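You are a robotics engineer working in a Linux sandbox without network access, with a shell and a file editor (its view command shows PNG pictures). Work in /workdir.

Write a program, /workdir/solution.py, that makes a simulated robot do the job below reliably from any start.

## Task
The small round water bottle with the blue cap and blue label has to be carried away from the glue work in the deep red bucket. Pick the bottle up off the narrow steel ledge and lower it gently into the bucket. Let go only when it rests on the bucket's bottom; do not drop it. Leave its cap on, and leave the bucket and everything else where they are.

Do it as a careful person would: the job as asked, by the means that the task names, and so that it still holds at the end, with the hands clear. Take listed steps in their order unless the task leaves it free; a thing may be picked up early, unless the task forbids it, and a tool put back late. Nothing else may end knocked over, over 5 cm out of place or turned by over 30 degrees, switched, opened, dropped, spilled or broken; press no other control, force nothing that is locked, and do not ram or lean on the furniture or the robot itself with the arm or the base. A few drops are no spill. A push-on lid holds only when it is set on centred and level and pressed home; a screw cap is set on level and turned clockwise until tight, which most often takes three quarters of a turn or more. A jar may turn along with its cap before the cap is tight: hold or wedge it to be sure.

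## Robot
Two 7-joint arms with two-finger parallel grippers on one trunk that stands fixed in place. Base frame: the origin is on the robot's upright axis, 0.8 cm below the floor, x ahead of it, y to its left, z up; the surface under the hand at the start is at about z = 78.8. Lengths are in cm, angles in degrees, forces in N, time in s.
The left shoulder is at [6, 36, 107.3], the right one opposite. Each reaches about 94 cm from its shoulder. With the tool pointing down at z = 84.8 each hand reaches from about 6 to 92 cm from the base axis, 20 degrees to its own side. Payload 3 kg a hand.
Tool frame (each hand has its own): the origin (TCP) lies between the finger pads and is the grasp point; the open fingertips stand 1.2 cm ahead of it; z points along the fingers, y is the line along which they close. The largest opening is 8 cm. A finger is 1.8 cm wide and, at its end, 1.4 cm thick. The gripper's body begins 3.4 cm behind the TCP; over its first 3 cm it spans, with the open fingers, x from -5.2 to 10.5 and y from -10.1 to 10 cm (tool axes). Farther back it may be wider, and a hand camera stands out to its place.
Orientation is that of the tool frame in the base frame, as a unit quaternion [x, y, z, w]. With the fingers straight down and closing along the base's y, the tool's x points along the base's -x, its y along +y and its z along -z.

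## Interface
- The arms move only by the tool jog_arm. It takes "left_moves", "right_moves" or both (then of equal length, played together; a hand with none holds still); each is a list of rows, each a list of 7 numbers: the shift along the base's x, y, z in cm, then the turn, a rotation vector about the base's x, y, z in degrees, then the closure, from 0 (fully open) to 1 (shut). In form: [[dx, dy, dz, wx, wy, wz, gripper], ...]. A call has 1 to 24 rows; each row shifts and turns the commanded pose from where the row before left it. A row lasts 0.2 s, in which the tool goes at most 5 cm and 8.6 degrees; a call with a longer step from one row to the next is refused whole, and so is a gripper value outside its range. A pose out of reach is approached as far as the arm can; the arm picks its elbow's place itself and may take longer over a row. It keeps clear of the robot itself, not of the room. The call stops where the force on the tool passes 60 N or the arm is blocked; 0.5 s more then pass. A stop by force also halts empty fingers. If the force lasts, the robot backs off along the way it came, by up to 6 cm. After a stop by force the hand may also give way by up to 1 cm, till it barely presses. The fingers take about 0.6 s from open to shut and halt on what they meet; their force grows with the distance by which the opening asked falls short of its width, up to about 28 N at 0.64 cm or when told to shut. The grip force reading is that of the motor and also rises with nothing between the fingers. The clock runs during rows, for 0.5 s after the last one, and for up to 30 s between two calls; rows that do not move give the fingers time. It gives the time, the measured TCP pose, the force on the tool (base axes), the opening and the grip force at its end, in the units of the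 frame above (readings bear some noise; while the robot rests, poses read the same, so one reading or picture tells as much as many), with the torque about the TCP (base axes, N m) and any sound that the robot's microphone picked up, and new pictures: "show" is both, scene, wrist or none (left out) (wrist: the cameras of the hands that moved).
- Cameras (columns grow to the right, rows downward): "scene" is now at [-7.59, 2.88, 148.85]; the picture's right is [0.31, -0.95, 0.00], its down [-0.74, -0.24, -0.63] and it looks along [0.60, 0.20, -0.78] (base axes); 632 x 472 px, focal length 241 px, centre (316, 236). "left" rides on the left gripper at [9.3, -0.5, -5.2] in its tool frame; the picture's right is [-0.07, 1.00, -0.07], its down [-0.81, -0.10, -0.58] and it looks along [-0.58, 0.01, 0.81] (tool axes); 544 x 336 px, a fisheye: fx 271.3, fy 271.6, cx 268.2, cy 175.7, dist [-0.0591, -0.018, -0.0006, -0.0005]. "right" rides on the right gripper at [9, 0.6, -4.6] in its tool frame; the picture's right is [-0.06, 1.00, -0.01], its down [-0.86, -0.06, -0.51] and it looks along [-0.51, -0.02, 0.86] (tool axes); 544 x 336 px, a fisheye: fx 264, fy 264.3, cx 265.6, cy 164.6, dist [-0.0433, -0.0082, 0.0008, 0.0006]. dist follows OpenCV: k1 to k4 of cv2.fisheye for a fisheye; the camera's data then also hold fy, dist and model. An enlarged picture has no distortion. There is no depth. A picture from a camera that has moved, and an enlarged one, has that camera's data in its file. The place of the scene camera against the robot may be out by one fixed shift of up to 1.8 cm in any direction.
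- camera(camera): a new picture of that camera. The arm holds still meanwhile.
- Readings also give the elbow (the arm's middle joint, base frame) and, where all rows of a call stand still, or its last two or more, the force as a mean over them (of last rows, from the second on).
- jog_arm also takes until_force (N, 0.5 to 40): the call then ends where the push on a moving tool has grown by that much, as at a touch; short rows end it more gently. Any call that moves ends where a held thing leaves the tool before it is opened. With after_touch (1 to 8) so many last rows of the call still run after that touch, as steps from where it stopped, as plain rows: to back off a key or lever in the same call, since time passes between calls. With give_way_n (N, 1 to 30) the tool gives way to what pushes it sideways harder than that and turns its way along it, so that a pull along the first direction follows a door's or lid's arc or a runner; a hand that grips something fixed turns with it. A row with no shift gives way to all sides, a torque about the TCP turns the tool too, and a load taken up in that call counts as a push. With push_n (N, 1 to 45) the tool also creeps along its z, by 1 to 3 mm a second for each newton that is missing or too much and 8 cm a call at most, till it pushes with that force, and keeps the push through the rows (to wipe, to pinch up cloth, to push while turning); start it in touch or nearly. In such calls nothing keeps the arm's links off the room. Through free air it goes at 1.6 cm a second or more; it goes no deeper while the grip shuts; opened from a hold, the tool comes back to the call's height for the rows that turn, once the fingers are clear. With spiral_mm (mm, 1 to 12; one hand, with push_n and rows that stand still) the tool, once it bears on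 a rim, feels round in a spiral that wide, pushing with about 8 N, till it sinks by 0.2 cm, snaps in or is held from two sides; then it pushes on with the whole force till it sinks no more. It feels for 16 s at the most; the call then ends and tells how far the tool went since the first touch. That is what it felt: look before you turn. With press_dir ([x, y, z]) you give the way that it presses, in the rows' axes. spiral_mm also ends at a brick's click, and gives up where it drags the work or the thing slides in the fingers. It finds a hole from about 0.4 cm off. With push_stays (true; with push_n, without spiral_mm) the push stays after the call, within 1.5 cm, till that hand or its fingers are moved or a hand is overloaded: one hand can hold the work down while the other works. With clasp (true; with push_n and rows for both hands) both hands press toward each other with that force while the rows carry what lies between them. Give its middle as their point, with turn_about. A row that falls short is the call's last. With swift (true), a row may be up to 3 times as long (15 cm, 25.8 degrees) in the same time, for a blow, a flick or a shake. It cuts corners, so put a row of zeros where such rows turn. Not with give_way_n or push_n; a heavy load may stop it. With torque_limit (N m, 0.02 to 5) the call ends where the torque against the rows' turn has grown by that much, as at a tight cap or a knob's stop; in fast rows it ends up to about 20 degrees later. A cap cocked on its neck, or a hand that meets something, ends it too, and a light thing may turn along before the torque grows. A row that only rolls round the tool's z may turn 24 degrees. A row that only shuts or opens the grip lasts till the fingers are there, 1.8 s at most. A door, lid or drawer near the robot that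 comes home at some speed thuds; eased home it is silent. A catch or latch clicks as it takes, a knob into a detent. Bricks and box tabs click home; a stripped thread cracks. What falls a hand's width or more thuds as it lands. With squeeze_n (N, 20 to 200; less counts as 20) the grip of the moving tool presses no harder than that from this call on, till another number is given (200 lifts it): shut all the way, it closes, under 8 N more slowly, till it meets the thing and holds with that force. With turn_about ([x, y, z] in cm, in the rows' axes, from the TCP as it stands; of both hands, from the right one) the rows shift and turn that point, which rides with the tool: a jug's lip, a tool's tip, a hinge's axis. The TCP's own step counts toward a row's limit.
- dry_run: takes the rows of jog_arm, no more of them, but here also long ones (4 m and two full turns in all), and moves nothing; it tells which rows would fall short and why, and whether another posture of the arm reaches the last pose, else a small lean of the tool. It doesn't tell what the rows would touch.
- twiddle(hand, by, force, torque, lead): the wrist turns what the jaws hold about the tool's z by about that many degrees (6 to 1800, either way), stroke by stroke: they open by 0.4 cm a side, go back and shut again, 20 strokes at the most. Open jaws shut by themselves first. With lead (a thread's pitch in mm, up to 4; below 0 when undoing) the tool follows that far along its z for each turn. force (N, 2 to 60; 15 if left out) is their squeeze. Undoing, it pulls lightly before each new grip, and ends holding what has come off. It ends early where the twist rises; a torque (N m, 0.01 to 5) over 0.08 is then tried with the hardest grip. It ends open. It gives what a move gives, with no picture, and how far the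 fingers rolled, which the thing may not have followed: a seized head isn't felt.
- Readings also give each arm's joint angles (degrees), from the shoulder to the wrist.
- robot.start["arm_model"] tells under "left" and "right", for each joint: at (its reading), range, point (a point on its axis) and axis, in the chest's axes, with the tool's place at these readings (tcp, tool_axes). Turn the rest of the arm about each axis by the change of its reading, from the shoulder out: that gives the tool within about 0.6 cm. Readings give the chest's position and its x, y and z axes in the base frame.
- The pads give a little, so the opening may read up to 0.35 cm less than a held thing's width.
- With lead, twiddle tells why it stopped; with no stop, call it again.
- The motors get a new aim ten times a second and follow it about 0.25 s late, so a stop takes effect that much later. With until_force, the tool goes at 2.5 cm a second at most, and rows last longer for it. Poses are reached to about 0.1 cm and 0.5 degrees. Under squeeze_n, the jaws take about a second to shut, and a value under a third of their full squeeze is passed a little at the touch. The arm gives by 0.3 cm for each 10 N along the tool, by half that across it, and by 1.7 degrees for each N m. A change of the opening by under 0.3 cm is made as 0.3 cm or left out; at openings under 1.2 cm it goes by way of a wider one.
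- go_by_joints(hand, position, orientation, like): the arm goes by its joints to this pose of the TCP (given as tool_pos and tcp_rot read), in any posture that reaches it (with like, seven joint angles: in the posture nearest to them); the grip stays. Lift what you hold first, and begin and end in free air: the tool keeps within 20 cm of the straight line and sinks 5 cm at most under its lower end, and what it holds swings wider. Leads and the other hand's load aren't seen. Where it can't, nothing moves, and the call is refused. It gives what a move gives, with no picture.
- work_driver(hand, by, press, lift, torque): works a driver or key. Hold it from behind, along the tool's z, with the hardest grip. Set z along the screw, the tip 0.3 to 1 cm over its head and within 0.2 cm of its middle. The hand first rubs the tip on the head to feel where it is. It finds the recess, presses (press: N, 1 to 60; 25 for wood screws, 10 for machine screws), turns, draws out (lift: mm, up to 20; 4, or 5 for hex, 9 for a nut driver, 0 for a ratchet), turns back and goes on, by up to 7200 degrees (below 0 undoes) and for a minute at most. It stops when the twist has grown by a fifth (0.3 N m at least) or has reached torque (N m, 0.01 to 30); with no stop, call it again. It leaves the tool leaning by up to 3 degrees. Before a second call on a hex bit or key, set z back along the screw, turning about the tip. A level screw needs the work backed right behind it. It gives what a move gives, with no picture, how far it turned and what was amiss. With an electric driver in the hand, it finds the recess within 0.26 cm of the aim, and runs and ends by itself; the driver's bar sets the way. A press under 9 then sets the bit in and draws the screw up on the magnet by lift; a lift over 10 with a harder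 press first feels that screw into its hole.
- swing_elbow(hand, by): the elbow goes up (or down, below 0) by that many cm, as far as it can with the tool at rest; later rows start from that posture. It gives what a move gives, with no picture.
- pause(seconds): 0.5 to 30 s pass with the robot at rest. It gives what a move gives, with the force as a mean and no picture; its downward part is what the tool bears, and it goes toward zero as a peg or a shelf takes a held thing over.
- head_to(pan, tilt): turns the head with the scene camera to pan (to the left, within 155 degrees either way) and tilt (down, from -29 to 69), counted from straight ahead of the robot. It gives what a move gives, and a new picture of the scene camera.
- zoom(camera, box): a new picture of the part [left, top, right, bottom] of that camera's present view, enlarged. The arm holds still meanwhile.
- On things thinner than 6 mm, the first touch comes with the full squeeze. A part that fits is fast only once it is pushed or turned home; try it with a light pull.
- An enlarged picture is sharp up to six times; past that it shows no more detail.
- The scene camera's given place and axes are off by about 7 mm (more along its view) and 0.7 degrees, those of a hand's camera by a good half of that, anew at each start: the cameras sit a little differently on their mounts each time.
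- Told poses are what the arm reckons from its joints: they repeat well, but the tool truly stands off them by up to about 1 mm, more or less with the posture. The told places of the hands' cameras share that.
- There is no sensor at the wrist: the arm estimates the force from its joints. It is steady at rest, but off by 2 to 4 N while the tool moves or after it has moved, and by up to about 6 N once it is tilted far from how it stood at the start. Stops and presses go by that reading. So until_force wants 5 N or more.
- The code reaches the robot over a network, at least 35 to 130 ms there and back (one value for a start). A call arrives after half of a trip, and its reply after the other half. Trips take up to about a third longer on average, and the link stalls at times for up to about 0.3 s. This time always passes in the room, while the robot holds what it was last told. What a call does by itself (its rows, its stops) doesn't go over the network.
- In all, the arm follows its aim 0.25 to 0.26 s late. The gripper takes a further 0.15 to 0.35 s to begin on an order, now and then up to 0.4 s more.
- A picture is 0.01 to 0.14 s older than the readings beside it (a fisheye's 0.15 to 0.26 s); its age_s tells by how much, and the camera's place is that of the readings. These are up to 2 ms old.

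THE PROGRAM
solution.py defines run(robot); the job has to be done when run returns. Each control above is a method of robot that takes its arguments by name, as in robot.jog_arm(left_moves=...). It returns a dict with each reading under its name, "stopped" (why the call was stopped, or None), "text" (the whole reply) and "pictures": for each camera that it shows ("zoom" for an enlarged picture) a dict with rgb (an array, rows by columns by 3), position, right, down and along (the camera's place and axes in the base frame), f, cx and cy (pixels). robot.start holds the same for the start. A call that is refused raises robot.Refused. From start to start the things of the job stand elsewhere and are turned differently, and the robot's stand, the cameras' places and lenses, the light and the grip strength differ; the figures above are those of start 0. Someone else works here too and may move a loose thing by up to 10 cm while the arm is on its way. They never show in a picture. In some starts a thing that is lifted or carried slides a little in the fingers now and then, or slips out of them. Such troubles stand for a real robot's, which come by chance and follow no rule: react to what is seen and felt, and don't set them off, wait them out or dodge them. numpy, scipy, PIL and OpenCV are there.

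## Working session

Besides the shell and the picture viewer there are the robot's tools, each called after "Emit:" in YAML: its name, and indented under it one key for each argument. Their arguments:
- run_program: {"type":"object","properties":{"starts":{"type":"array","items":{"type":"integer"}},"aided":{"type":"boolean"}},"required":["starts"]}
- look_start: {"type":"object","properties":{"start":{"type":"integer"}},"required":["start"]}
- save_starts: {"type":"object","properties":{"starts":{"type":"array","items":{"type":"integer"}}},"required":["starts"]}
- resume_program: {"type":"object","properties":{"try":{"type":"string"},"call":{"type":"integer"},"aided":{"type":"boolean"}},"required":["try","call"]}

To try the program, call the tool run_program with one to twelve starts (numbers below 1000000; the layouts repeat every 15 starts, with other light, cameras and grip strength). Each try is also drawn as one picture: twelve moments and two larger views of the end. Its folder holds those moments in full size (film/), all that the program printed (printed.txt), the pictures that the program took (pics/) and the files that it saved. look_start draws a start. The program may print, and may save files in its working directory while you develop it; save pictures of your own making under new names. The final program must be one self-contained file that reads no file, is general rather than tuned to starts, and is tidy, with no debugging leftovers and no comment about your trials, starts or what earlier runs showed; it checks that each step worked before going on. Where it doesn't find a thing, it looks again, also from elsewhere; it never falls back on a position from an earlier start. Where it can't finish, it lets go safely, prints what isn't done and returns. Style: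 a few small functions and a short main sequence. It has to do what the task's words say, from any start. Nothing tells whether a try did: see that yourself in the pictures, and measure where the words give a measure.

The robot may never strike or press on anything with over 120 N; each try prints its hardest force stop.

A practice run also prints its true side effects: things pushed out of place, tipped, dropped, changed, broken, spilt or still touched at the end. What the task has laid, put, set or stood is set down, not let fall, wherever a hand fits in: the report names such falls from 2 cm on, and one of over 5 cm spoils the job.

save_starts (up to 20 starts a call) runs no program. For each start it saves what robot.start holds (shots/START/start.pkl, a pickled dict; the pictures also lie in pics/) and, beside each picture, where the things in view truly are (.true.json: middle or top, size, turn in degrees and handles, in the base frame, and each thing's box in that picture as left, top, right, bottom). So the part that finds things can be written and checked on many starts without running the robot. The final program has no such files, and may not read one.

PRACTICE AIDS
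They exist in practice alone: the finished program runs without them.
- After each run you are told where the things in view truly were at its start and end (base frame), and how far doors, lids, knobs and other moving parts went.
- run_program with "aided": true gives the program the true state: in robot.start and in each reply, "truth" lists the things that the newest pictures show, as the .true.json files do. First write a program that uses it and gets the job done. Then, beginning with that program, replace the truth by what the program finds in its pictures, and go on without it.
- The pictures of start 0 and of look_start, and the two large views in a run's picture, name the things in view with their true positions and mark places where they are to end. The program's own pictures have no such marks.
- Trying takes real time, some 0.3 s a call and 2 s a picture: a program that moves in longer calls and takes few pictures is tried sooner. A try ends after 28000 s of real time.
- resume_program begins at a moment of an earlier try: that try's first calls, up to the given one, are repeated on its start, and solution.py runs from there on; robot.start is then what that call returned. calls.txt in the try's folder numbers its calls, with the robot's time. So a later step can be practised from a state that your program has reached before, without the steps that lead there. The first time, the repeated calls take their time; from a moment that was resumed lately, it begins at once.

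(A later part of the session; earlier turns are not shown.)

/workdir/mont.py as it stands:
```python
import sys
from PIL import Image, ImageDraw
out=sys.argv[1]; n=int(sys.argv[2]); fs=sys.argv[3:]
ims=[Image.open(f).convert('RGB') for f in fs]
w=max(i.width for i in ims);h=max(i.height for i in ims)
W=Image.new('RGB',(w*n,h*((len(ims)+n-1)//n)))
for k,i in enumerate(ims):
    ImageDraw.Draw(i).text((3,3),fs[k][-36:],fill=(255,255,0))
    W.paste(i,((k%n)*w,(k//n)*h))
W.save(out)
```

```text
stopped in row 15 (right hand): the force on the tool changed by as much as was asked; the commanded pose now lies on the row's line, as far along as the tool got
pause 29.3 [52.75, 12.91, 93.6] [0.1, -1.2, 0.2] 3.33 51.1 None  bottle [52.7, 12.9, 86.7] 99.0 0 ew cap [52.7, 12.9, 93.7] 99.0 0 bucket [52.8, 12.2, 92.1] 95.0 0 []
open 31.0 [52.75, 12.91, 93.6] [0.5, -1.1, 0.8] 8.0 0.0 None  bottle [52.6, 12.9, 86.7] 99.0 0 ew cap [52.6, 12.9, 93.6] 99.0 0 bucket [52.8, 12.2, 92.1] 95.0 0 []
out 34.2 [52.66, 12.89, 118.84] [0.0, 0.1, 0.2] 8.0 0.0 None  bottle [52.6, 12.9, 86.7] 99.0 0 ew cap [52.6, 12.9, 93.6] 99.0 0 bucket [52.8, 12.2, 92.1] 95.0 0 []

start 7: the program ran to its end; ended at 36 s after 19 calls; force stops 0; side effects: none; picture: runs/004_start7/film.png
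truly, at the start (base frame, cm): small water bottle middle [49.8, -8.0, 85.8], turned 22.0 degrees; red bucket middle [48.0, 13.8, 91.7], turned 91.0 degrees; screw cap middle [49.8, -8.0, 92.8], turned 22.0 degrees; red bucket handle middle [61.3, 13.9, 102.2], turned to 93.0 degrees (shut 93.0, open -93.0)
truly, at the end (base frame, cm): small water bottle middle [48.0, 14.5, 86.2], turned 22.0 degrees; red bucket middle [48.0, 13.8, 91.7], turned 91.0 degrees; red bucket handle middle [61.3, 13.9, 102.2], turned to 93.0 degrees (shut 93.0, open -93.0); screw cap middle [48.0, 14.5, 93.2], turned 22.0 degrees
truly, parts that move: red bucket handle turns from 93 (shut) to -93 (open) degrees: 93 at the start, 93 to 93 on the way, 93 at the end; ninth entry curtain strip turns from 0 (shut) to 60 (open) degrees: -0 at the start, -0 to -0 on the way, -0 at the end
6] 22.0 0 bucket [48.0, 13.8, 91.7] 91.0 0 []
lift2 19.7 [49.69, -8.19, 122.34] [-0.1, 0.5, -3.5] 3.33 37.8 None  bottle [49.7, -8.2, 115.5] 23.0 0 ew cap [49.7, -8.2, 122.5] 23.0 0 bucket [48.0, 13.8, 91.7] 91.0 0 []
bview2 21.6 [48.47, 7.85, 122.39] [-0.1, 0.6, -1.8] 3.33 38.2 None  bottle [48.4, 7.8, 115.6] 23.0 0 ew cap [48.5, 7.8, 122.5] 23.0 0 bucket [48.0, 13.8, 91.7] 91.0 0 []
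over 23.0 [47.99, 14.5, 114.45] [0.3, -1.0, -1.3] 3.33 37.8 None  bottle [48.0, 14.5, 107.6] 22.0 0 ew cap [48.0, 14.5, 114.6] 22.0 0 bucket [48.0, 13.8, 91.7] 91.0 0 []
in 25.6 [47.98, 14.54, 95.36] [-0.8, 1.6, -1.0] 3.32 37.9 None  bottle [47.9, 14.5, 88.5] 22.0 0 ew cap [48.0, 14.5, 95.5] 22.0 0 bucket [48.0, 13.8, 91.7] 91.0 0 []
touch 29.4 [47.97, 14.54, 93.04] [-0.2, 0.2, 1.1] 3.32 38.0 stopped in row 15 (right hand): the force on the tool changed by as much as was asked; the commanded pose now lies on the row's line, as far along as the tool got  bottle [48.0, 14.5, 86.2] 22.0 0 ew cap [48.0, 14.5, 93.2] 22.0 0 bucket [48.0, 13.8, 91.7] 91.0 0 []
t: 29.4
left_tool_pos: [34.96, 50.01, 130.02]
left_tcp_rot: [0.0, 1.0, 0.0, 0.0]
left_ft_force: [0.8, -1.2, 0.6]
left_torque: [-0.07, 0.1, -0.04]
left_finger_gap: 8.0
left_finger_force: 0.1
left_joint angles: [1.1, -41.4, -15.9, 120.4, -10.6, 99.6, -12.7]
left_elbow: [-8.89, 38.51, 136.29]
right_tool_pos: [47.97, 14.54, 93.04]
right_tcp_rot: [0.736, -0.677, 0.001, -0.001]
right_ft_force: [-0.2, 0.2, 1.1]
right_torque: [-0.03, -0.1, 0.08]
right_finger_gap: 3.32
right_finger_force: 38.0
right_joint angles: [35.3, 28.5, 16.9, 101.5, -10.3, 51.4, -38.1]
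right_elbow: [22.59, -21.3, 131.32]
right joints allow a turn about the tool's z of: [170.0, -190.0]
chest position: [-0.01, -0.0, 107.3]
chest axes: [[1.0, 0.0, 0.0], [0.0, 1.0, 0.0], [0.0, 0.0, 1.0]]
head pan, tilt: [0.0, 46.1]
stopped in row 15 (right hand): the force on the tool changed by as much as was asked; the commanded pose now lies on the row's line, as far along as the tool got
pause 30.5 [47.98, 14.54, 93.04] [-0.4, 0.3, 1.0] 3.32 37.9 None  bottle [48.0, 14.5, 86.2] 22.0 0 ew cap [48.0, 14.5, 93.2] 22.0 0 bucket [48.0, 13.8, 91.7] 91.0 0 []
open 32.3 [47.98, 14.54, 93.03] [-0.4, 0.4, 1.0] 7.97 0.0 None  bottle [48.0, 14.5, 86.2] 22.0 0 ew cap [48.0, 14.5, 93.2] 22.0 0 bucket [48.0, 13.8, 91.7] 91.0 0 []
out 35.6 [47.95, 14.52, 118.33] [-0.2, 1.0, -0.7] 7.97 0.0 None  bottle [48.0, 14.5, 86.2] 22.0 0 ew cap [48.0, 14.5, 93.2] 22.0 0 bucket [48.0, 13.8, 91.7] 91.0 0 []

start 8: the program ran to its end; ended at 33 s after 19 calls; force stops 0; side effects: none; picture: runs/004_start8/film.png
truly, at the start (base frame, cm): small water bottle middle [45.0, -2.3, 86.2], turned 18.0 degrees; red bucket middle [49.4, 18.4, 92.1], turned 95.0 degrees; red bucket handle middle [62.6, 19.5, 102.7], turned to 93.0 degrees (shut 93.0, open -93.0); screw cap middle [45.0, -2.3, 93.2], turned 18.0 degrees
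truly, at the end (base frame, cm): small water bottle middle [49.6, 19.2, 86.6], turned 18.0 degrees; red bucket middle [49.4, 18.4, 92.1], turned 95.0 degrees; red bucket handle middle [62.6, 19.5, 102.7], turned to 93.0 degrees (shut 93.0, open -93.0); screw cap middle [49.6, 19.2, 93.6], turned 18.0 degrees
truly, parts that move: red bucket handle turns from 93 (shut) to -93 (open) degrees: 93 at the start, 93 to 93 on the way, 93 at the end
95.1] 18.0 0 bucket [49.4, 18.4, 92.1] 95.0 0 []
lift2 17.8 [44.99, -2.36, 122.78] [-0.4, 1.2, -1.9] 3.36 45.5 None  bottle [45.0, -2.3, 116.1] 18.0 0 ew cap [45.0, -2.3, 123.0] 18.0 0 bucket [49.4, 18.4, 92.1] 95.0 0 []
bview2 19.6 [48.11, 12.61, 122.8] [0.0, -0.2, -0.2] 3.36 45.1 None  bottle [48.1, 12.7, 116.1] 18.0 0 ew cap [48.1, 12.7, 123.1] 18.0 0 bucket [49.4, 18.4, 92.1] 95.0 0 []
over 21.0 [49.7, 19.01, 114.76] [-0.6, 0.2, -2.8] 3.36 45.2 None  bottle [49.7, 19.1, 108.1] 18.0 0 ew cap [49.7, 19.1, 115.0] 18.0 0 bucket [49.4, 18.4, 92.1] 95.0 0 []
in 23.6 [49.44, 19.15, 95.78] [-0.4, 0.8, -1.4] 3.36 45.4 None  bottle [49.4, 19.2, 89.1] 18.0 0 ew cap [49.4, 19.2, 96.0] 18.0 0 bucket [49.4, 18.4, 92.1] 95.0 0 []
touch 27.3 [49.57, 19.13, 93.35] [-1.8, -1.0, 0.9] 3.36 45.2 stopped in row 15 (right hand): the force on the tool changed by as much as was asked; the commanded pose now lies on the row's line, as far along as the tool got  bottle [49.6, 19.2, 86.7] 18.0 0 ew cap [49.6, 19.2, 93.6] 18.0 0 bucket [49.4, 18.4, 92.1] 95.0 0 []
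t: 27.3
left_tool_pos: [35.0, 49.97, 130.03]
left_tcp_rot: [0.0, 1.0, 0.0, 0.0]
left_ft_force: [0.5, 0.7, 0.2]
left_torque: [0.1, 0.0, -0.19]
left_finger_gap: 8.01
left_finger_force: 0.1
left_joint angles: [-6.6, -40.1, -11.4, 120.5, -7.4, 98.9, -16.6]
left_elbow: [-8.31, 36.03, 136.69]
right_tool_pos: [49.57, 19.13, 93.35]
right_tcp_rot: [-0.629, 0.778, 0.0, -0.001]
right_ft_force: [-1.8, -1.0, 0.9]
right_torque: [0.15, -0.22, 0.12]
right_finger_gap: 3.36
right_finger_force: 45.2
right_joint angles: [39.7, 36.1, 14.9, 88.2, -10.4, 57.1, -20.4]
right_elbow: [23.89, -18.41, 128.1]
right joints allow a turn about the tool's z of: [150.0, -210.0]
chest position: [0.02, 0.0, 107.3]
chest axes: [[1.0, 0.0, 0.0], [0.0, 1.0, 0.0], [0.0, 0.0, 1.0]]
head pan, tilt: [0.0, 46.0]
stopped in row 15 (right hand): the force on the tool changed by as much as was asked; the commanded pose now lies on the row's line, as far along as the tool got
pause 28.3 [49.57, 19.13, 93.35] [-1.9, -1.1, 1.1] 3.36 45.2 None  bottle [49.6, 19.2, 86.7] 18.0 0 ew cap [49.6, 19.2, 93.6] 18.0 0 bucket [49.4, 18.4, 92.1] 95.0 0 []
open 29.9 [49.57, 19.14, 93.35] [-1.7, -0.8, 1.0] 8.01 0.0 None  bottle [49.6, 19.2, 86.6] 18.0 0 ew cap [49.6, 19.2, 93.6] 18.0 0 bucket [49.4, 18.4, 92.1] 95.0 0 []
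out 33.1 [49.53, 19.12, 118.83] [-1.2, 0.9, 0.1] 8.01 0.0 None  bottle [49.6, 19.2, 86.6] 18.0 0 ew cap [49.6, 19.2, 93.6] 18.0 0 bucket [49.4, 18.4, 92.1] 95.0 0 []

start 9: the program ran to its end; ended at 34 s after 19 calls; force stops 0; side effects: none; picture: runs/004_start9/film.png
truly, at the start (base frame, cm): small water bottle middle [46.6, -7.9, 86.0], turned -132.0 degrees; red bucket middle [53.2, 11.4, 91.9], turned 87.0 degrees; red bucket handle middle [66.4, 10.8, 102.4], turned to 93.0 degrees (shut 93.0, open -93.0); screw cap middle [46.6, -7.9, 93.0], turned -132.0 degrees
truly, at the end (base frame, cm): small water bottle middle [53.4, 12.0, 86.4], turned -132.0 degrees; red bucket middle [53.2, 11.4, 91.9], turned 87.0 degrees; red bucket handle middle [66.4, 10.8, 102.4], turned to 93.0 degrees (shut 93.0, open -93.0); screw cap middle [53.4, 12.0, 93.4], turned -132.0 degrees
truly, parts that move: red bucket handle turns from 93 (shut) to -93 (open) degrees: 93 at the start, 93 to 93 on the way, 93 at the end
cap [46.6, -7.9, 93.0] -132.0 0 bucket [53.2, 11.4, 91.9] 87.0 0 []
high 8.1 [46.64, -7.99, 118.65] [3.1, -0.3, 0.0] 8.01 0.0 None  []
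mid 9.5 [46.58, -7.83, 108.65] [1.6, -1.7, -0.1] 8.01 0.0 None  []
low 10.9 [46.63, -7.91, 97.59] [1.0, 0.3, -0.2] 8.01 0.1 None  []
low2 11.7 [46.61, -7.91, 96.11] [1.2, 0.1, 0.4] 8.01 0.0 None  []
at 13.1 [46.61, -7.92, 92.72] [2.5, -0.7, -0.8] 8.01 0.0 None  []
shut 14.8 [46.61, -7.92, 92.73] [2.6, -0.7, -0.9] 3.3 34.3 None  []
lift1 15.8 [46.61, -7.89, 94.64] [1.5, -1.4, -2.4] 3.3 33.2 None  []
lift2 18.4 [46.67, -7.91, 122.61] [2.2, 0.7, -3.0] 3.3 34.0 None  []
bview2 19.9 [51.24, 5.75, 122.62] [1.6, -0.4, -2.6] 3.3 34.1 None  bottle [51.2, 5.7, 115.9] -132.0 0 ew cap [51.2, 5.7, 122.9] -132.0 0 bucket [53.2, 11.4, 91.9] 87.0 0 []
over 21.3 [53.47, 12.12, 114.56] [2.8, -0.7, -0.9] 3.3 34.3 None  bottle [53.5, 12.1, 107.8] -133.0 0 ew cap [53.5, 12.1, 114.8] -133.0 0 bucket [53.2, 11.4, 91.9] 87.0 0 []
in 23.9 [53.39, 11.92, 95.58] [2.3, -1.0, -1.0] 3.3 34.0 None  []
touch 27.6 [53.41, 12.1, 93.12] [2.4, -1.0, 1.3] 3.3 34.2 stopped in row 16 (right hand): the force on the tool changed by as much as was asked; the commanded pose now lies on the row's line, as far along as the tool got  []
t: 27.6
left_tool_pos: [35.0, 50.02, 130.02]
left_tcp_rot: [0.001, 1.0, 0.0, -0.001]
left_ft_force: [1.9, -2.2, -0.3]
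left_torque: [0.12, 0.16, 0.14]
left_finger_gap: 8.01
left_finger_force: 0.0
left_joint angles: [-1.5, -40.8, -14.4, 120.4, -9.5, 99.4, -14.1]
left_elbow: [-8.59, 37.72, 136.38]
right_tool_pos: [53.41, 12.1, 93.12]
right_tcp_rot: [-0.582, 0.813, 0.001, -0.001]
right_ft_force: [2.4, -1.0, 1.3]
right_torque: [-0.09, 0.3, -0.01]
right_finger_gap: 3.3
right_finger_force: 34.2
right_joint angles: [28.1, 32.1, 20.2, 96.3, -13.0, 54.0, -18.0]
right_elbow: [25.31, -22.49, 129.92]
right joints allow a turn about the tool's z of: [150.0, -210.0]
chest position: [-0.02, 0.01, 107.29]
chest axes: [[1.0, 0.0, 0.0], [0.0, 1.0, 0.0], [0.0, 0.0, 1.0]]
head pan, tilt: [0.1, 46.0]
stopped in row 16 (right hand): the force on the tool changed by as much as was asked; the commanded pose now lies on the row's line, as far along as the tool got
pause 28.8 [53.42, 12.1, 93.12] [2.3, -0.9, 1.3] 3.3 34.1 None  []
open 30.7 [53.42, 12.1, 93.12] [2.5, -0.7, 1.2] 7.99 0.1 None  []
out 33.9 [53.41, 12.11, 118.55] [2.4, 0.1, -0.3] 7.99 0.1 None  bottle [53.4, 12.0, 86.4] -132.0 0 ew cap [53.4, 12.0, 93.4] -132.0 0 bucket [53.2, 11.4, 91.9] 87.0 0 []

start 10: the program ran to its end; ended at 36 s after 19 calls; force stops 0; side effects: none; picture: runs/004_start10/film.png
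truly, at the start (base frame, cm): small water bottle middle [47.6, -13.1, 85.2], turned -3.0 degrees; red bucket middle [51.8, 9.4, 91.1], turned 87.0 degrees; red bucket handle middle [65.0, 8.6, 101.7], turned to 93.0 degrees (shut 93.0, open -93.0); screw cap middle [47.6, -13.1, 92.2], turned -3.0 degrees
truly, at the end (base frame, cm): small water bottle middle [51.9, 10.1, 85.6], turned -3.0 degrees; red bucket middle [51.8, 9.4, 91.1], turned 87.0 degrees; red bucket handle middle [65.0, 8.6, 101.7], turned to 93.0 degrees (shut 93.0, open -93.0); screw cap middle [51.9, 10.1, 92.6], turned -3.0 degrees
truly, parts that move: red bucket handle turns from 93 (shut) to -93 (open) degrees: 93 at the start, 93 to 93 on the way, 93 at the end
0] -3.0 0 bucket [51.8, 9.4, 91.1] 87.0 0 []
lift2 19.8 [47.54, -13.09, 121.87] [-0.4, -0.8, -1.7] 3.31 41.2 None  bottle [47.6, -13.1, 115.2] -3.0 0 ew cap [47.5, -13.1, 122.1] -3.0 0 bucket [51.8, 9.4, 91.1] 87.0 0 []
bview2 21.7 [50.78, 3.55, 121.82] [-1.7, -1.3, -2.5] 3.31 40.3 None  bottle [50.8, 3.6, 115.1] -3.0 0 ew cap [50.8, 3.6, 122.0] -3.0 0 bucket [51.8, 9.4, 91.1] 87.0 0 []
over 23.2 [51.88, 10.09, 113.83] [0.0, -1.1, -1.4] 3.31 40.2 None  bottle [51.9, 10.1, 107.1] -3.0 0 ew cap [51.9, 10.1, 114.1] -3.0 0 bucket [51.8, 9.4, 91.1] 87.0 0 []
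in 25.8 [51.91, 10.11, 94.75] [-1.6, 0.8, -1.2] 3.31 41.3 None  bottle [51.9, 10.1, 88.0] -3.0 0 ew cap [51.9, 10.1, 95.0] -3.0 0 bucket [51.8, 9.4, 91.1] 87.0 0 []
touch 29.5 [51.97, 10.1, 92.38] [-1.2, -0.9, 0.6] 3.31 41.1 stopped in row 15 (right hand): the force on the tool changed by as much as was asked; the commanded pose now lies on the row's line, as far along as the tool got  bottle [51.9, 10.1, 85.7] -3.0 0 ew cap [52.0, 10.1, 92.6] -3.0 0 bucket [51.8, 9.4, 91.1] 87.0 0 []
t: 29.5
left_tool_pos: [34.94, 49.99, 130.05]
left_tcp_rot: [0.0, 1.0, 0.0, 0.0]
left_ft_force: [-0.3, 0.6, -0.3]
left_torque: [-0.05, -0.02, -0.04]
left_finger_gap: 7.99
left_finger_force: 0.0
left_joint angles: [-2.4, -40.8, -13.9, 120.5, -9.1, 99.4, -14.5]
left_elbow: [-8.61, 37.39, 136.51]
right_tool_pos: [51.97, 10.1, 92.38]
right_tcp_rot: [-0.639, 0.769, 0.003, -0.003]
right_ft_force: [-1.2, -0.9, 0.6]
right_torque: [0.19, -0.15, 0.09]
right_finger_gap: 3.31
right_finger_force: 41.1
right_joint angles: [27.7, 28.6, 19.3, 102.9, -11.2, 50.7, -27.4]
right_elbow: [24.2, -23.39, 131.3]
right joints allow a turn about the tool's z of: [160.0, -200.0]
chest position: [-0.01, 0.01, 107.31]
chest axes: [[1.0, 0.0, 0.0], [0.0, 1.0, 0.0], [0.0, 0.0, 1.0]]
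head pan, tilt: [0.0, 46.1]
stopped in row 15 (right hand): the force on the tool changed by as much as was asked; the commanded pose now lies on the row's line, as far along as the tool got
pause 30.6 [51.97, 10.1, 92.38] [-1.1, -0.9, 0.6] 3.31 40.8 None  bottle [51.9, 10.1, 85.7] -3.0 0 ew cap [52.0, 10.1, 92.6] -3.0 0 bucket [51.8, 9.4, 91.1] 87.0 0 []
open 32.3 [51.97, 10.1, 92.38] [-1.0, -0.8, 0.7] 7.99 0.0 None  bottle [51.9, 10.1, 85.6] -3.0 0 ew cap [51.9, 10.1, 92.6] -3.0 0 bucket [51.8, 9.4, 91.1] 87.0 0 []
out 35.5 [51.88, 10.0, 117.8] [-0.2, -0.8, -1.7] 7.99 0.2 None  bottle [51.9, 10.1, 85.6] -3.0 0 ew cap [51.9, 10.1, 92.6] -3.0 0 bucket [51.8, 9.4, 91.1] 87.0 0 []

start 11: the program ran to its end; ended at 35 s after 19 calls; force stops 0; side effects: none; picture: runs/004_start11/film.png
truly, at the start (base frame, cm): small water bottle middle [49.2, -21.4, 85.3], turned 74.0 degrees; red bucket middle [57.0, -0.8, 91.1], turned 83.0 degrees; red bucket handle middle [70.2, -2.4, 101.7], turned to 93.0 degrees (shut 93.0, open -93.0); screw cap middle [49.2, -21.4, 92.2], turned 74.0 degrees
truly, at the end (base frame, cm): small water bottle middle [57.4, 0.0, 85.7], turned 74.0 degrees; red bucket middle [57.0, -0.8, 91.1], turned 83.0 degrees; red bucket handle middle [70.2, -2.4, 101.7], turned to 93.0 degrees (shut 93.0, open -93.0); screw cap middle [57.4, 0.0, 92.6], turned 74.0 degrees
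truly, parts that move: red bucket handle turns from 93 (shut) to -93 (open) degrees: 93 at the start, 93 to 93 on the way, 93 at the end
bucket [57.0, -0.8, 91.1] 83.0 0 []
lift2 19.1 [49.33, -21.31, 122.06] [0.0, -1.9, -3.2] 3.33 66.4 None  bottle [49.4, -21.2, 115.2] 74.0 0 ew cap [49.4, -21.2, 122.2] 74.0 0 bucket [57.0, -0.8, 91.1] 83.0 0 []
bview2 20.9 [54.77, -6.32, 121.84] [-1.0, -1.0, -3.3] 3.33 66.0 None  bottle [54.8, -6.2, 115.0] 74.0 0 ew cap [54.8, -6.3, 122.0] 74.0 0 bucket [57.0, -0.8, 91.1] 83.0 0 []
over 22.3 [57.28, -0.26, 113.94] [1.0, -1.3, -3.0] 3.33 65.9 None  bottle [57.4, -0.1, 107.1] 74.0 1 ew cap [57.3, -0.2, 114.1] 74.0 1 bucket [57.0, -0.8, 91.1] 83.0 0 []
in 24.9 [57.31, -0.14, 94.94] [0.3, -1.3, -3.4] 3.33 66.4 None  bottle [57.4, -0.1, 88.1] 75.0 0 ew cap [57.4, -0.1, 95.1] 75.0 0 bucket [57.0, -0.8, 91.1] 83.0 0 []
touch 28.6 [57.36, -0.09, 92.52] [-0.4, -1.2, -2.0] 3.33 65.9 stopped in row 16 (right hand): the force on the tool changed by as much as was asked; the commanded pose now lies on the row's line, as far along as the tool got  bottle [57.4, 0.0, 85.7] 74.0 0 ew cap [57.4, 0.0, 92.6] 74.0 0 bucket [57.0, -0.8, 91.1] 83.0 0 []
t: 28.6
left_tool_pos: [34.94, 50.06, 129.97]
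left_tcp_rot: [0.0, 1.0, 0.0, 0.0]
left_ft_force: [-1.3, -0.8, 0.5]
left_torque: [0.1, -0.17, 0.05]
left_finger_gap: 7.99
left_finger_force: 0.0
left_joint angles: [12.2, -43.9, -21.8, 120.2, -15.2, 101.3, -7.0]
left_elbow: [-9.41, 42.5, 135.39]
right_tool_pos: [57.36, -0.09, 92.52]
right_tcp_rot: [-0.568, 0.823, -0.001, -0.002]
right_ft_force: [-0.4, -1.2, -2.0]
right_torque: [0.2, -0.11, -0.01]
right_finger_gap: 3.33
right_finger_force: 65.9
right_joint angles: [21.7, 23.9, 14.3, 109.2, -7.8, 48.1, -29.1]
right_elbow: [23.9, -26.69, 132.91]
right joints allow a turn about the tool's z of: [160.0, -210.0]
chest position: [-0.01, -0.0, 107.29]
chest axes: [[1.0, 0.0, 0.0], [0.0, 1.0, 0.0], [0.0, 0.0, 1.0]]
head pan, tilt: [-0.1, 46.0]
stopped in row 16 (right hand): the force on the tool changed by as much as was asked; the commanded pose now lies on the row's line, as far along as the tool got
pause 29.7 [57.36, -0.09, 92.52] [-0.4, -0.9, -1.9] 3.33 65.9 None  bottle [57.4, 0.0, 85.7] 74.0 0 ew cap [57.4, 0.0, 92.6] 74.0 0 bucket [57.0, -0.8, 91.1] 83.0 0 []
open 31.4 [57.34, -0.13, 92.5] [-0.5, -1.2, -0.8] 7.96 0.0 None  bottle [57.4, 0.0, 85.7] 74.0 0 ew cap [57.4, 0.0, 92.6] 74.0 0 bucket [57.0, -0.8, 91.1] 83.0 0 []
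out 34.6 [57.21, -0.14, 117.79] [1.6, -1.4, -2.2] 7.96 0.0 None  bottle [57.4, 0.0, 85.7] 74.0 0 ew cap [57.4, 0.0, 92.6] 74.0 0 bucket [57.0, -0.8, 91.1] 83.0 0 []
```

```bash
cd /workdir; cat > cams.py <<'E'
import pickle,sys,glob,numpy as np
from scipy.spatial.transform import Rotation as R
np.set_printoptions(precision=2,suppress=True)
for s in map(int,sys.argv[1:]):
    d=pickle.load(open(f'shots/{s}/start.pkl','rb'))
    o=f'{s}'
    for h in ['right']:
        p=d['pictures'][h]; Q=R.from_quat(d[h+'_tcp_rot']).inv()
        o+=f" {Q.apply(p['position']-d[h+'_tool_pos'])} along {Q.apply(p['along'])} right {Q.apply(p['right'])} {p['rgb'].shape[:2]} f {p['f']} {p['cx']} {p['cy']} {p.get('model')}"
    print(o, d['pictures']['scene'].get('model'))
E
python3 cams.py $(seq 0 19); python3 mont.py m0.png 4 $(ls runs/004_start9/pics/*_right.png)
```

```text
0 [ 8.99  0.74 -4.71] along [-0.51 -0.02  0.86] right [-0.06  1.   -0.01] (336, 544) f 264.0 265.6 164.6 fisheye None
1 [ 9.15  0.22 -5.29] along [-0.5   0.07  0.86] right [ 0.05  1.   -0.05] (336, 544) f 277.5 286.9 160.7 fisheye None
2 [ 8.5   0.19 -4.63] along [-0.57  0.01  0.82] right [-0.06  1.   -0.05] (336, 544) f 275.6 255.9 169.0 fisheye None
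3 [ 8.55 -0.2  -4.69] along [-0.53 -0.03  0.85] right [0.07 0.99 0.08] (336, 544) f 256.2 264.1 162.3 fisheye None
4 [ 9.39  0.56 -5.17] along [-0.57  0.03  0.82] right [-0.01  1.   -0.04] (336, 544) f 262.2 265.0 167.5 fisheye None
5 [ 8.85  0.62 -5.19] along [-0.56 -0.06  0.83] right [0.02 1.   0.09] (336, 544) f 257.3 265.7 164.4 fisheye None
6 [ 8.34 -0.32 -4.76] along [-0.57 -0.04  0.82] right [0.04 1.   0.07] (336, 544) f 272.7 288.3 158.9 fisheye None
7 [ 8.86  0.   -5.03] along [-0.52 -0.02  0.85] right [-0.03  1.   -0.  ] (336, 544) f 268.5 288.3 168.5 fisheye None
8 [ 8.94  0.39 -5.23] along [-0.58  0.04  0.81] right [-0.02  1.   -0.06] (336, 544) f 265.1 273.6 165.9 fisheye None
9 [ 8.45 -0.44 -4.63] along [-0.61 -0.01  0.79] right [0.03 1.   0.03] (336, 544) f 275.0 279.6 174.2 fisheye None
10 [ 9.35  0.26 -5.29] along [-0.51 -0.02  0.86] right [-0.06  1.   -0.02] (336, 544) f 281.1 282.1 160.6 fisheye None
11 [ 9.33 -0.14 -4.93] along [-0.54  0.01  0.84] right [ 0.01  1.   -0.  ] (336, 544) f 267.3 283.4 163.6 fisheye None
12 [ 9.01 -0.48 -4.97] along [-0.54 -0.06  0.84] right [-0.05  1.    0.04] (336, 544) f 282.2 270.6 171.6 fisheye None
13 [ 8.37 -0.02 -4.79] along [-0.6   0.05  0.8 ] right [ 0.05  1.   -0.02] (336, 544) f 272.1 284.7 157.9 fisheye None
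14 [ 8.71 -0.38 -5.09] along [-0.61  0.01  0.8 ] right [-0.04  1.   -0.05] (336, 544) f 254.9 285.4 169.5 fisheye None
15 [ 8.47  0.76 -4.84] along [-0.56 -0.03  0.83] right [0.06 1.   0.07] (336, 544) f 280.4 268.5 170.3 fisheye None
16 [ 8.47 -0.29 -4.94] along [-0.58 -0.05  0.81] right [-0.03  1.    0.04] (336, 544) f 279.9 265.7 166.3 fisheye None
17 [ 9.2   0.   -5.16] along [-0.51 -0.02  0.86] right [0.06 1.   0.05] (336, 544) f 260.9 271.2 170.9 fisheye None
18 [ 8.48  0.48 -4.86] along [-0.59  0.06  0.81] right [-0.03  0.99 -0.1 ] (336, 544) f 265.1 264.7 175.8 fisheye None
19 [ 9.21  0.44 -5.23] along [-0.6  -0.05  0.79] right [-0.04  1.    0.03] (336, 544) f 271.2 276.7 168.8 fisheye None
```

View /workdir/m0.png

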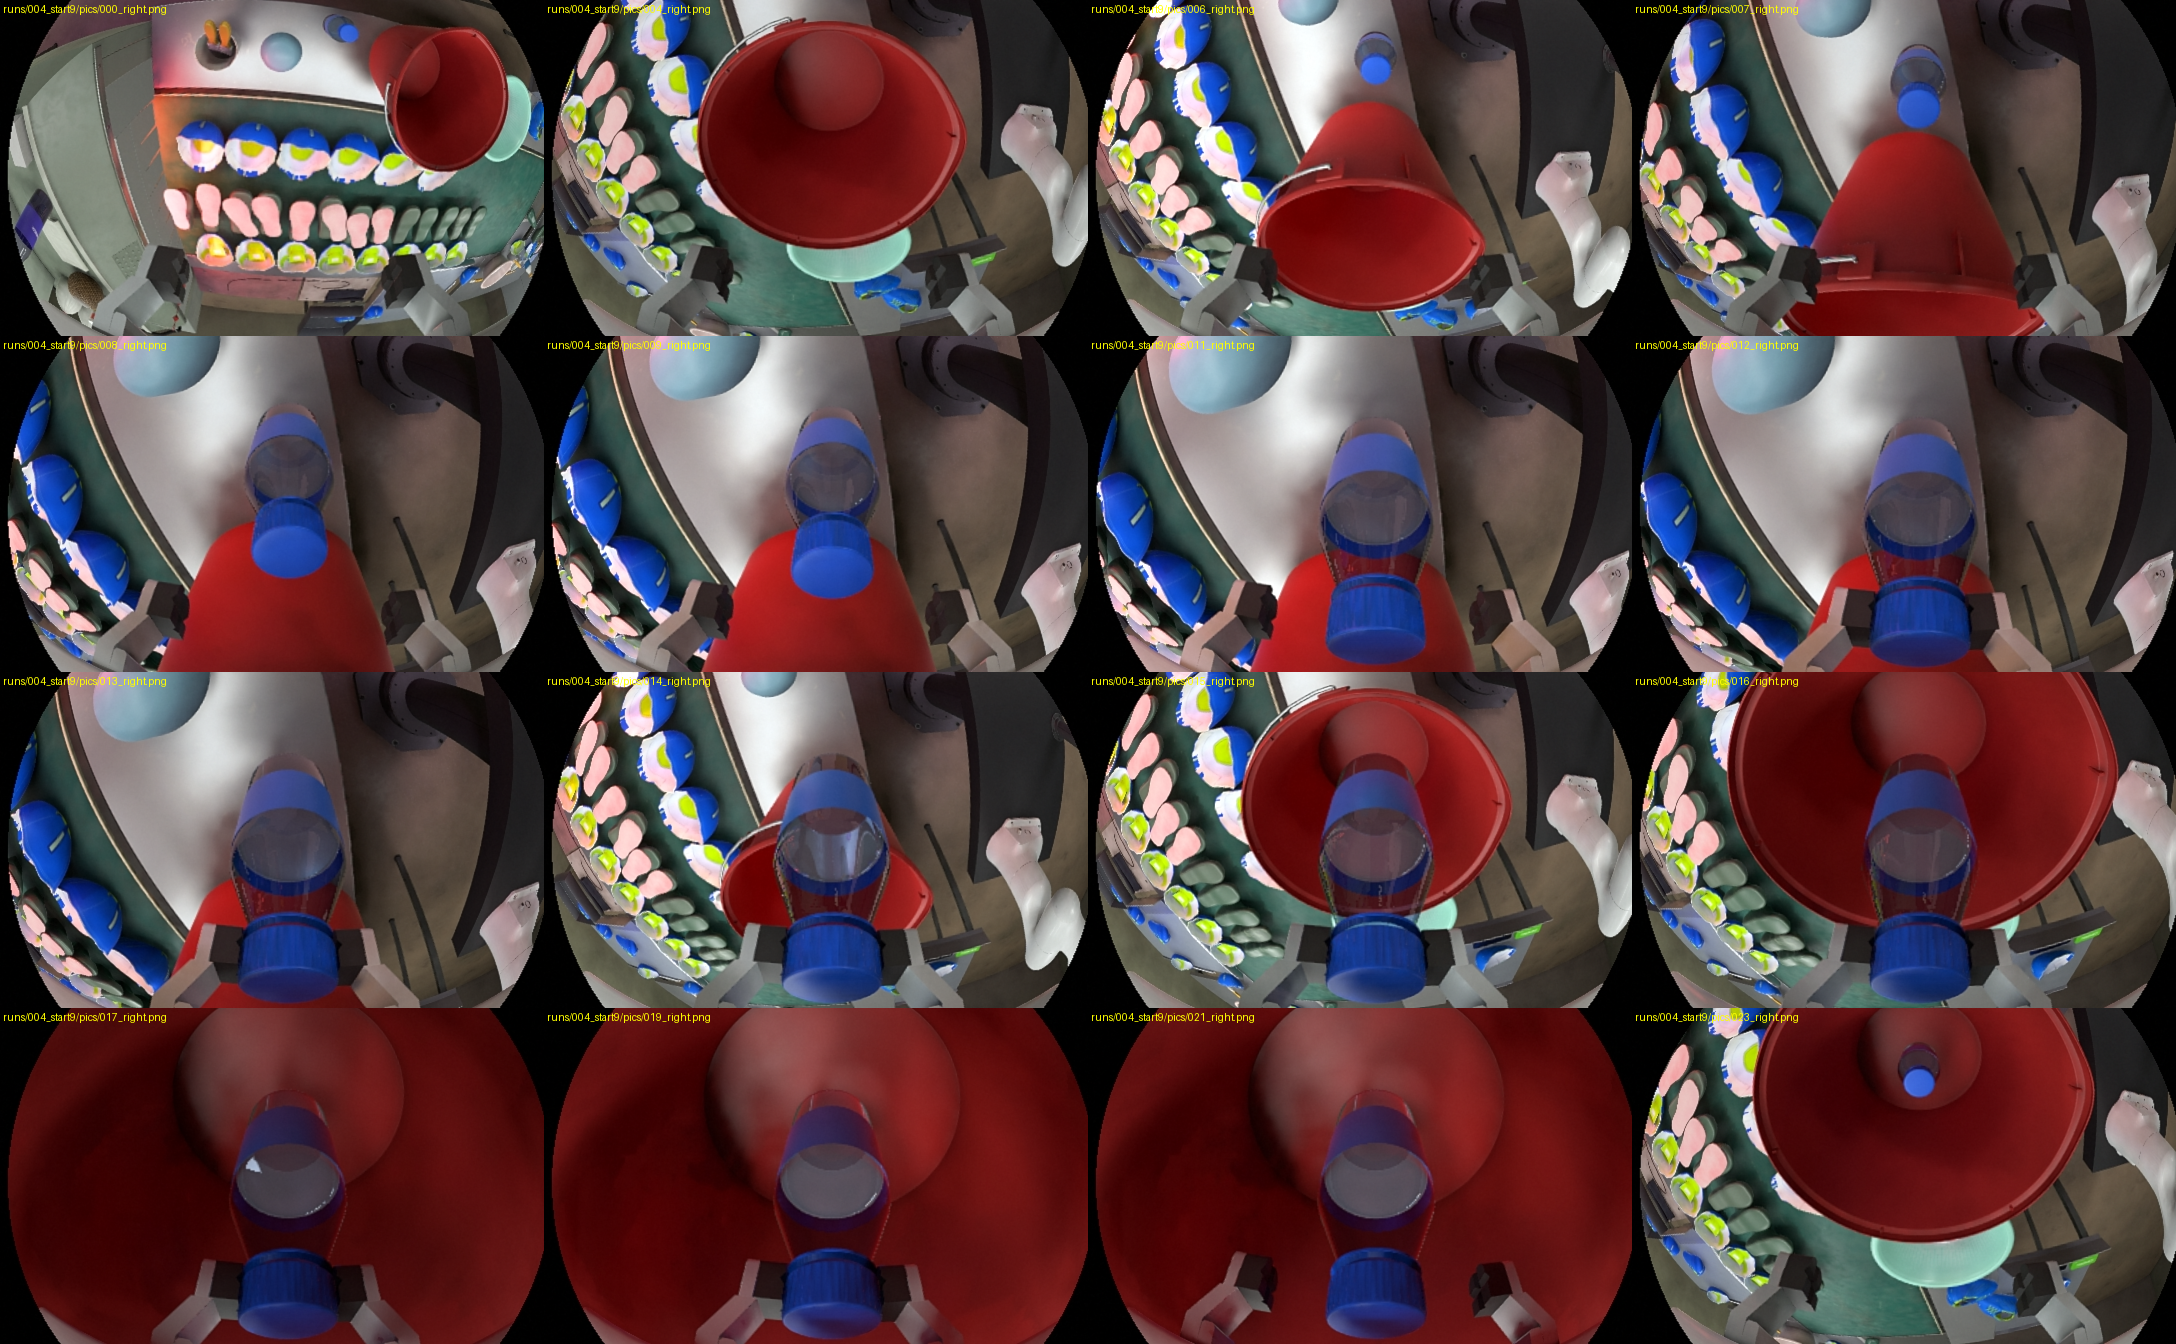

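```bash
cd /workdir; cat > per.py <<'E'
import numpy as np, cv2
from scipy import ndimage
from scipy.optimize import least_squares

def project(pic, pts):
    d = np.asarray(pts, float) - pic['position']
    x, y, z = d @ pic['right'], d @ pic['down'], d @ pic['along']
    if pic.get('model') == 'fisheye':
        r = np.hypot(x, y) + 1e-9
        a = np.minimum(np.arctan2(r, z), 1.4)
        s = a * np.polyval([*pic['dist'][::-1], 1], a * a) / r
    else:
        s = 1 / np.maximum(z, 1e-3)
    return pic['cx'] + pic['f'] * s * x - .5, pic['cy'] + pic.get('fy', pic['f']) * s * y - .5

def purity(pic, ch):
    rgb = cv2.GaussianBlur(pic['rgb'].astype(np.float32), (0, 0), .8)
    other = np.delete(rgb, ch, 2).max(2)
    return np.clip((rgb[..., ch] - other) / (rgb[..., ch] + 12), 0, 1)
E
cat > v1.py <<'E'
from per import *
import pickle
from PIL import Image
rows=[]
for s in [0,2,3,4,8,11]:
    L={t:(r,T) for t,r,T in pickle.load(open(f'runs/004_start{s}/log.pkl','rb'))}
    row=[]
    for tag,c in [('headzoom','zoom'),('high','right'),('low2','right'),('bview2','right'),('open','right')]:
        p=L[tag][0]['pictures'][c]
        im=np.dstack([purity(p,0),purity(p,2)*1.5,purity(p,2)*1.5]).clip(0,1)*255
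        row.append(cv2.resize(im.astype(np.uint8),(400,260),interpolation=cv2.INTER_AREA))
    rows.append(np.hstack(row))
Image.fromarray(np.vstack(rows)).save('m0.png')
E
python3 v1.py
```

```text
(no output)
```

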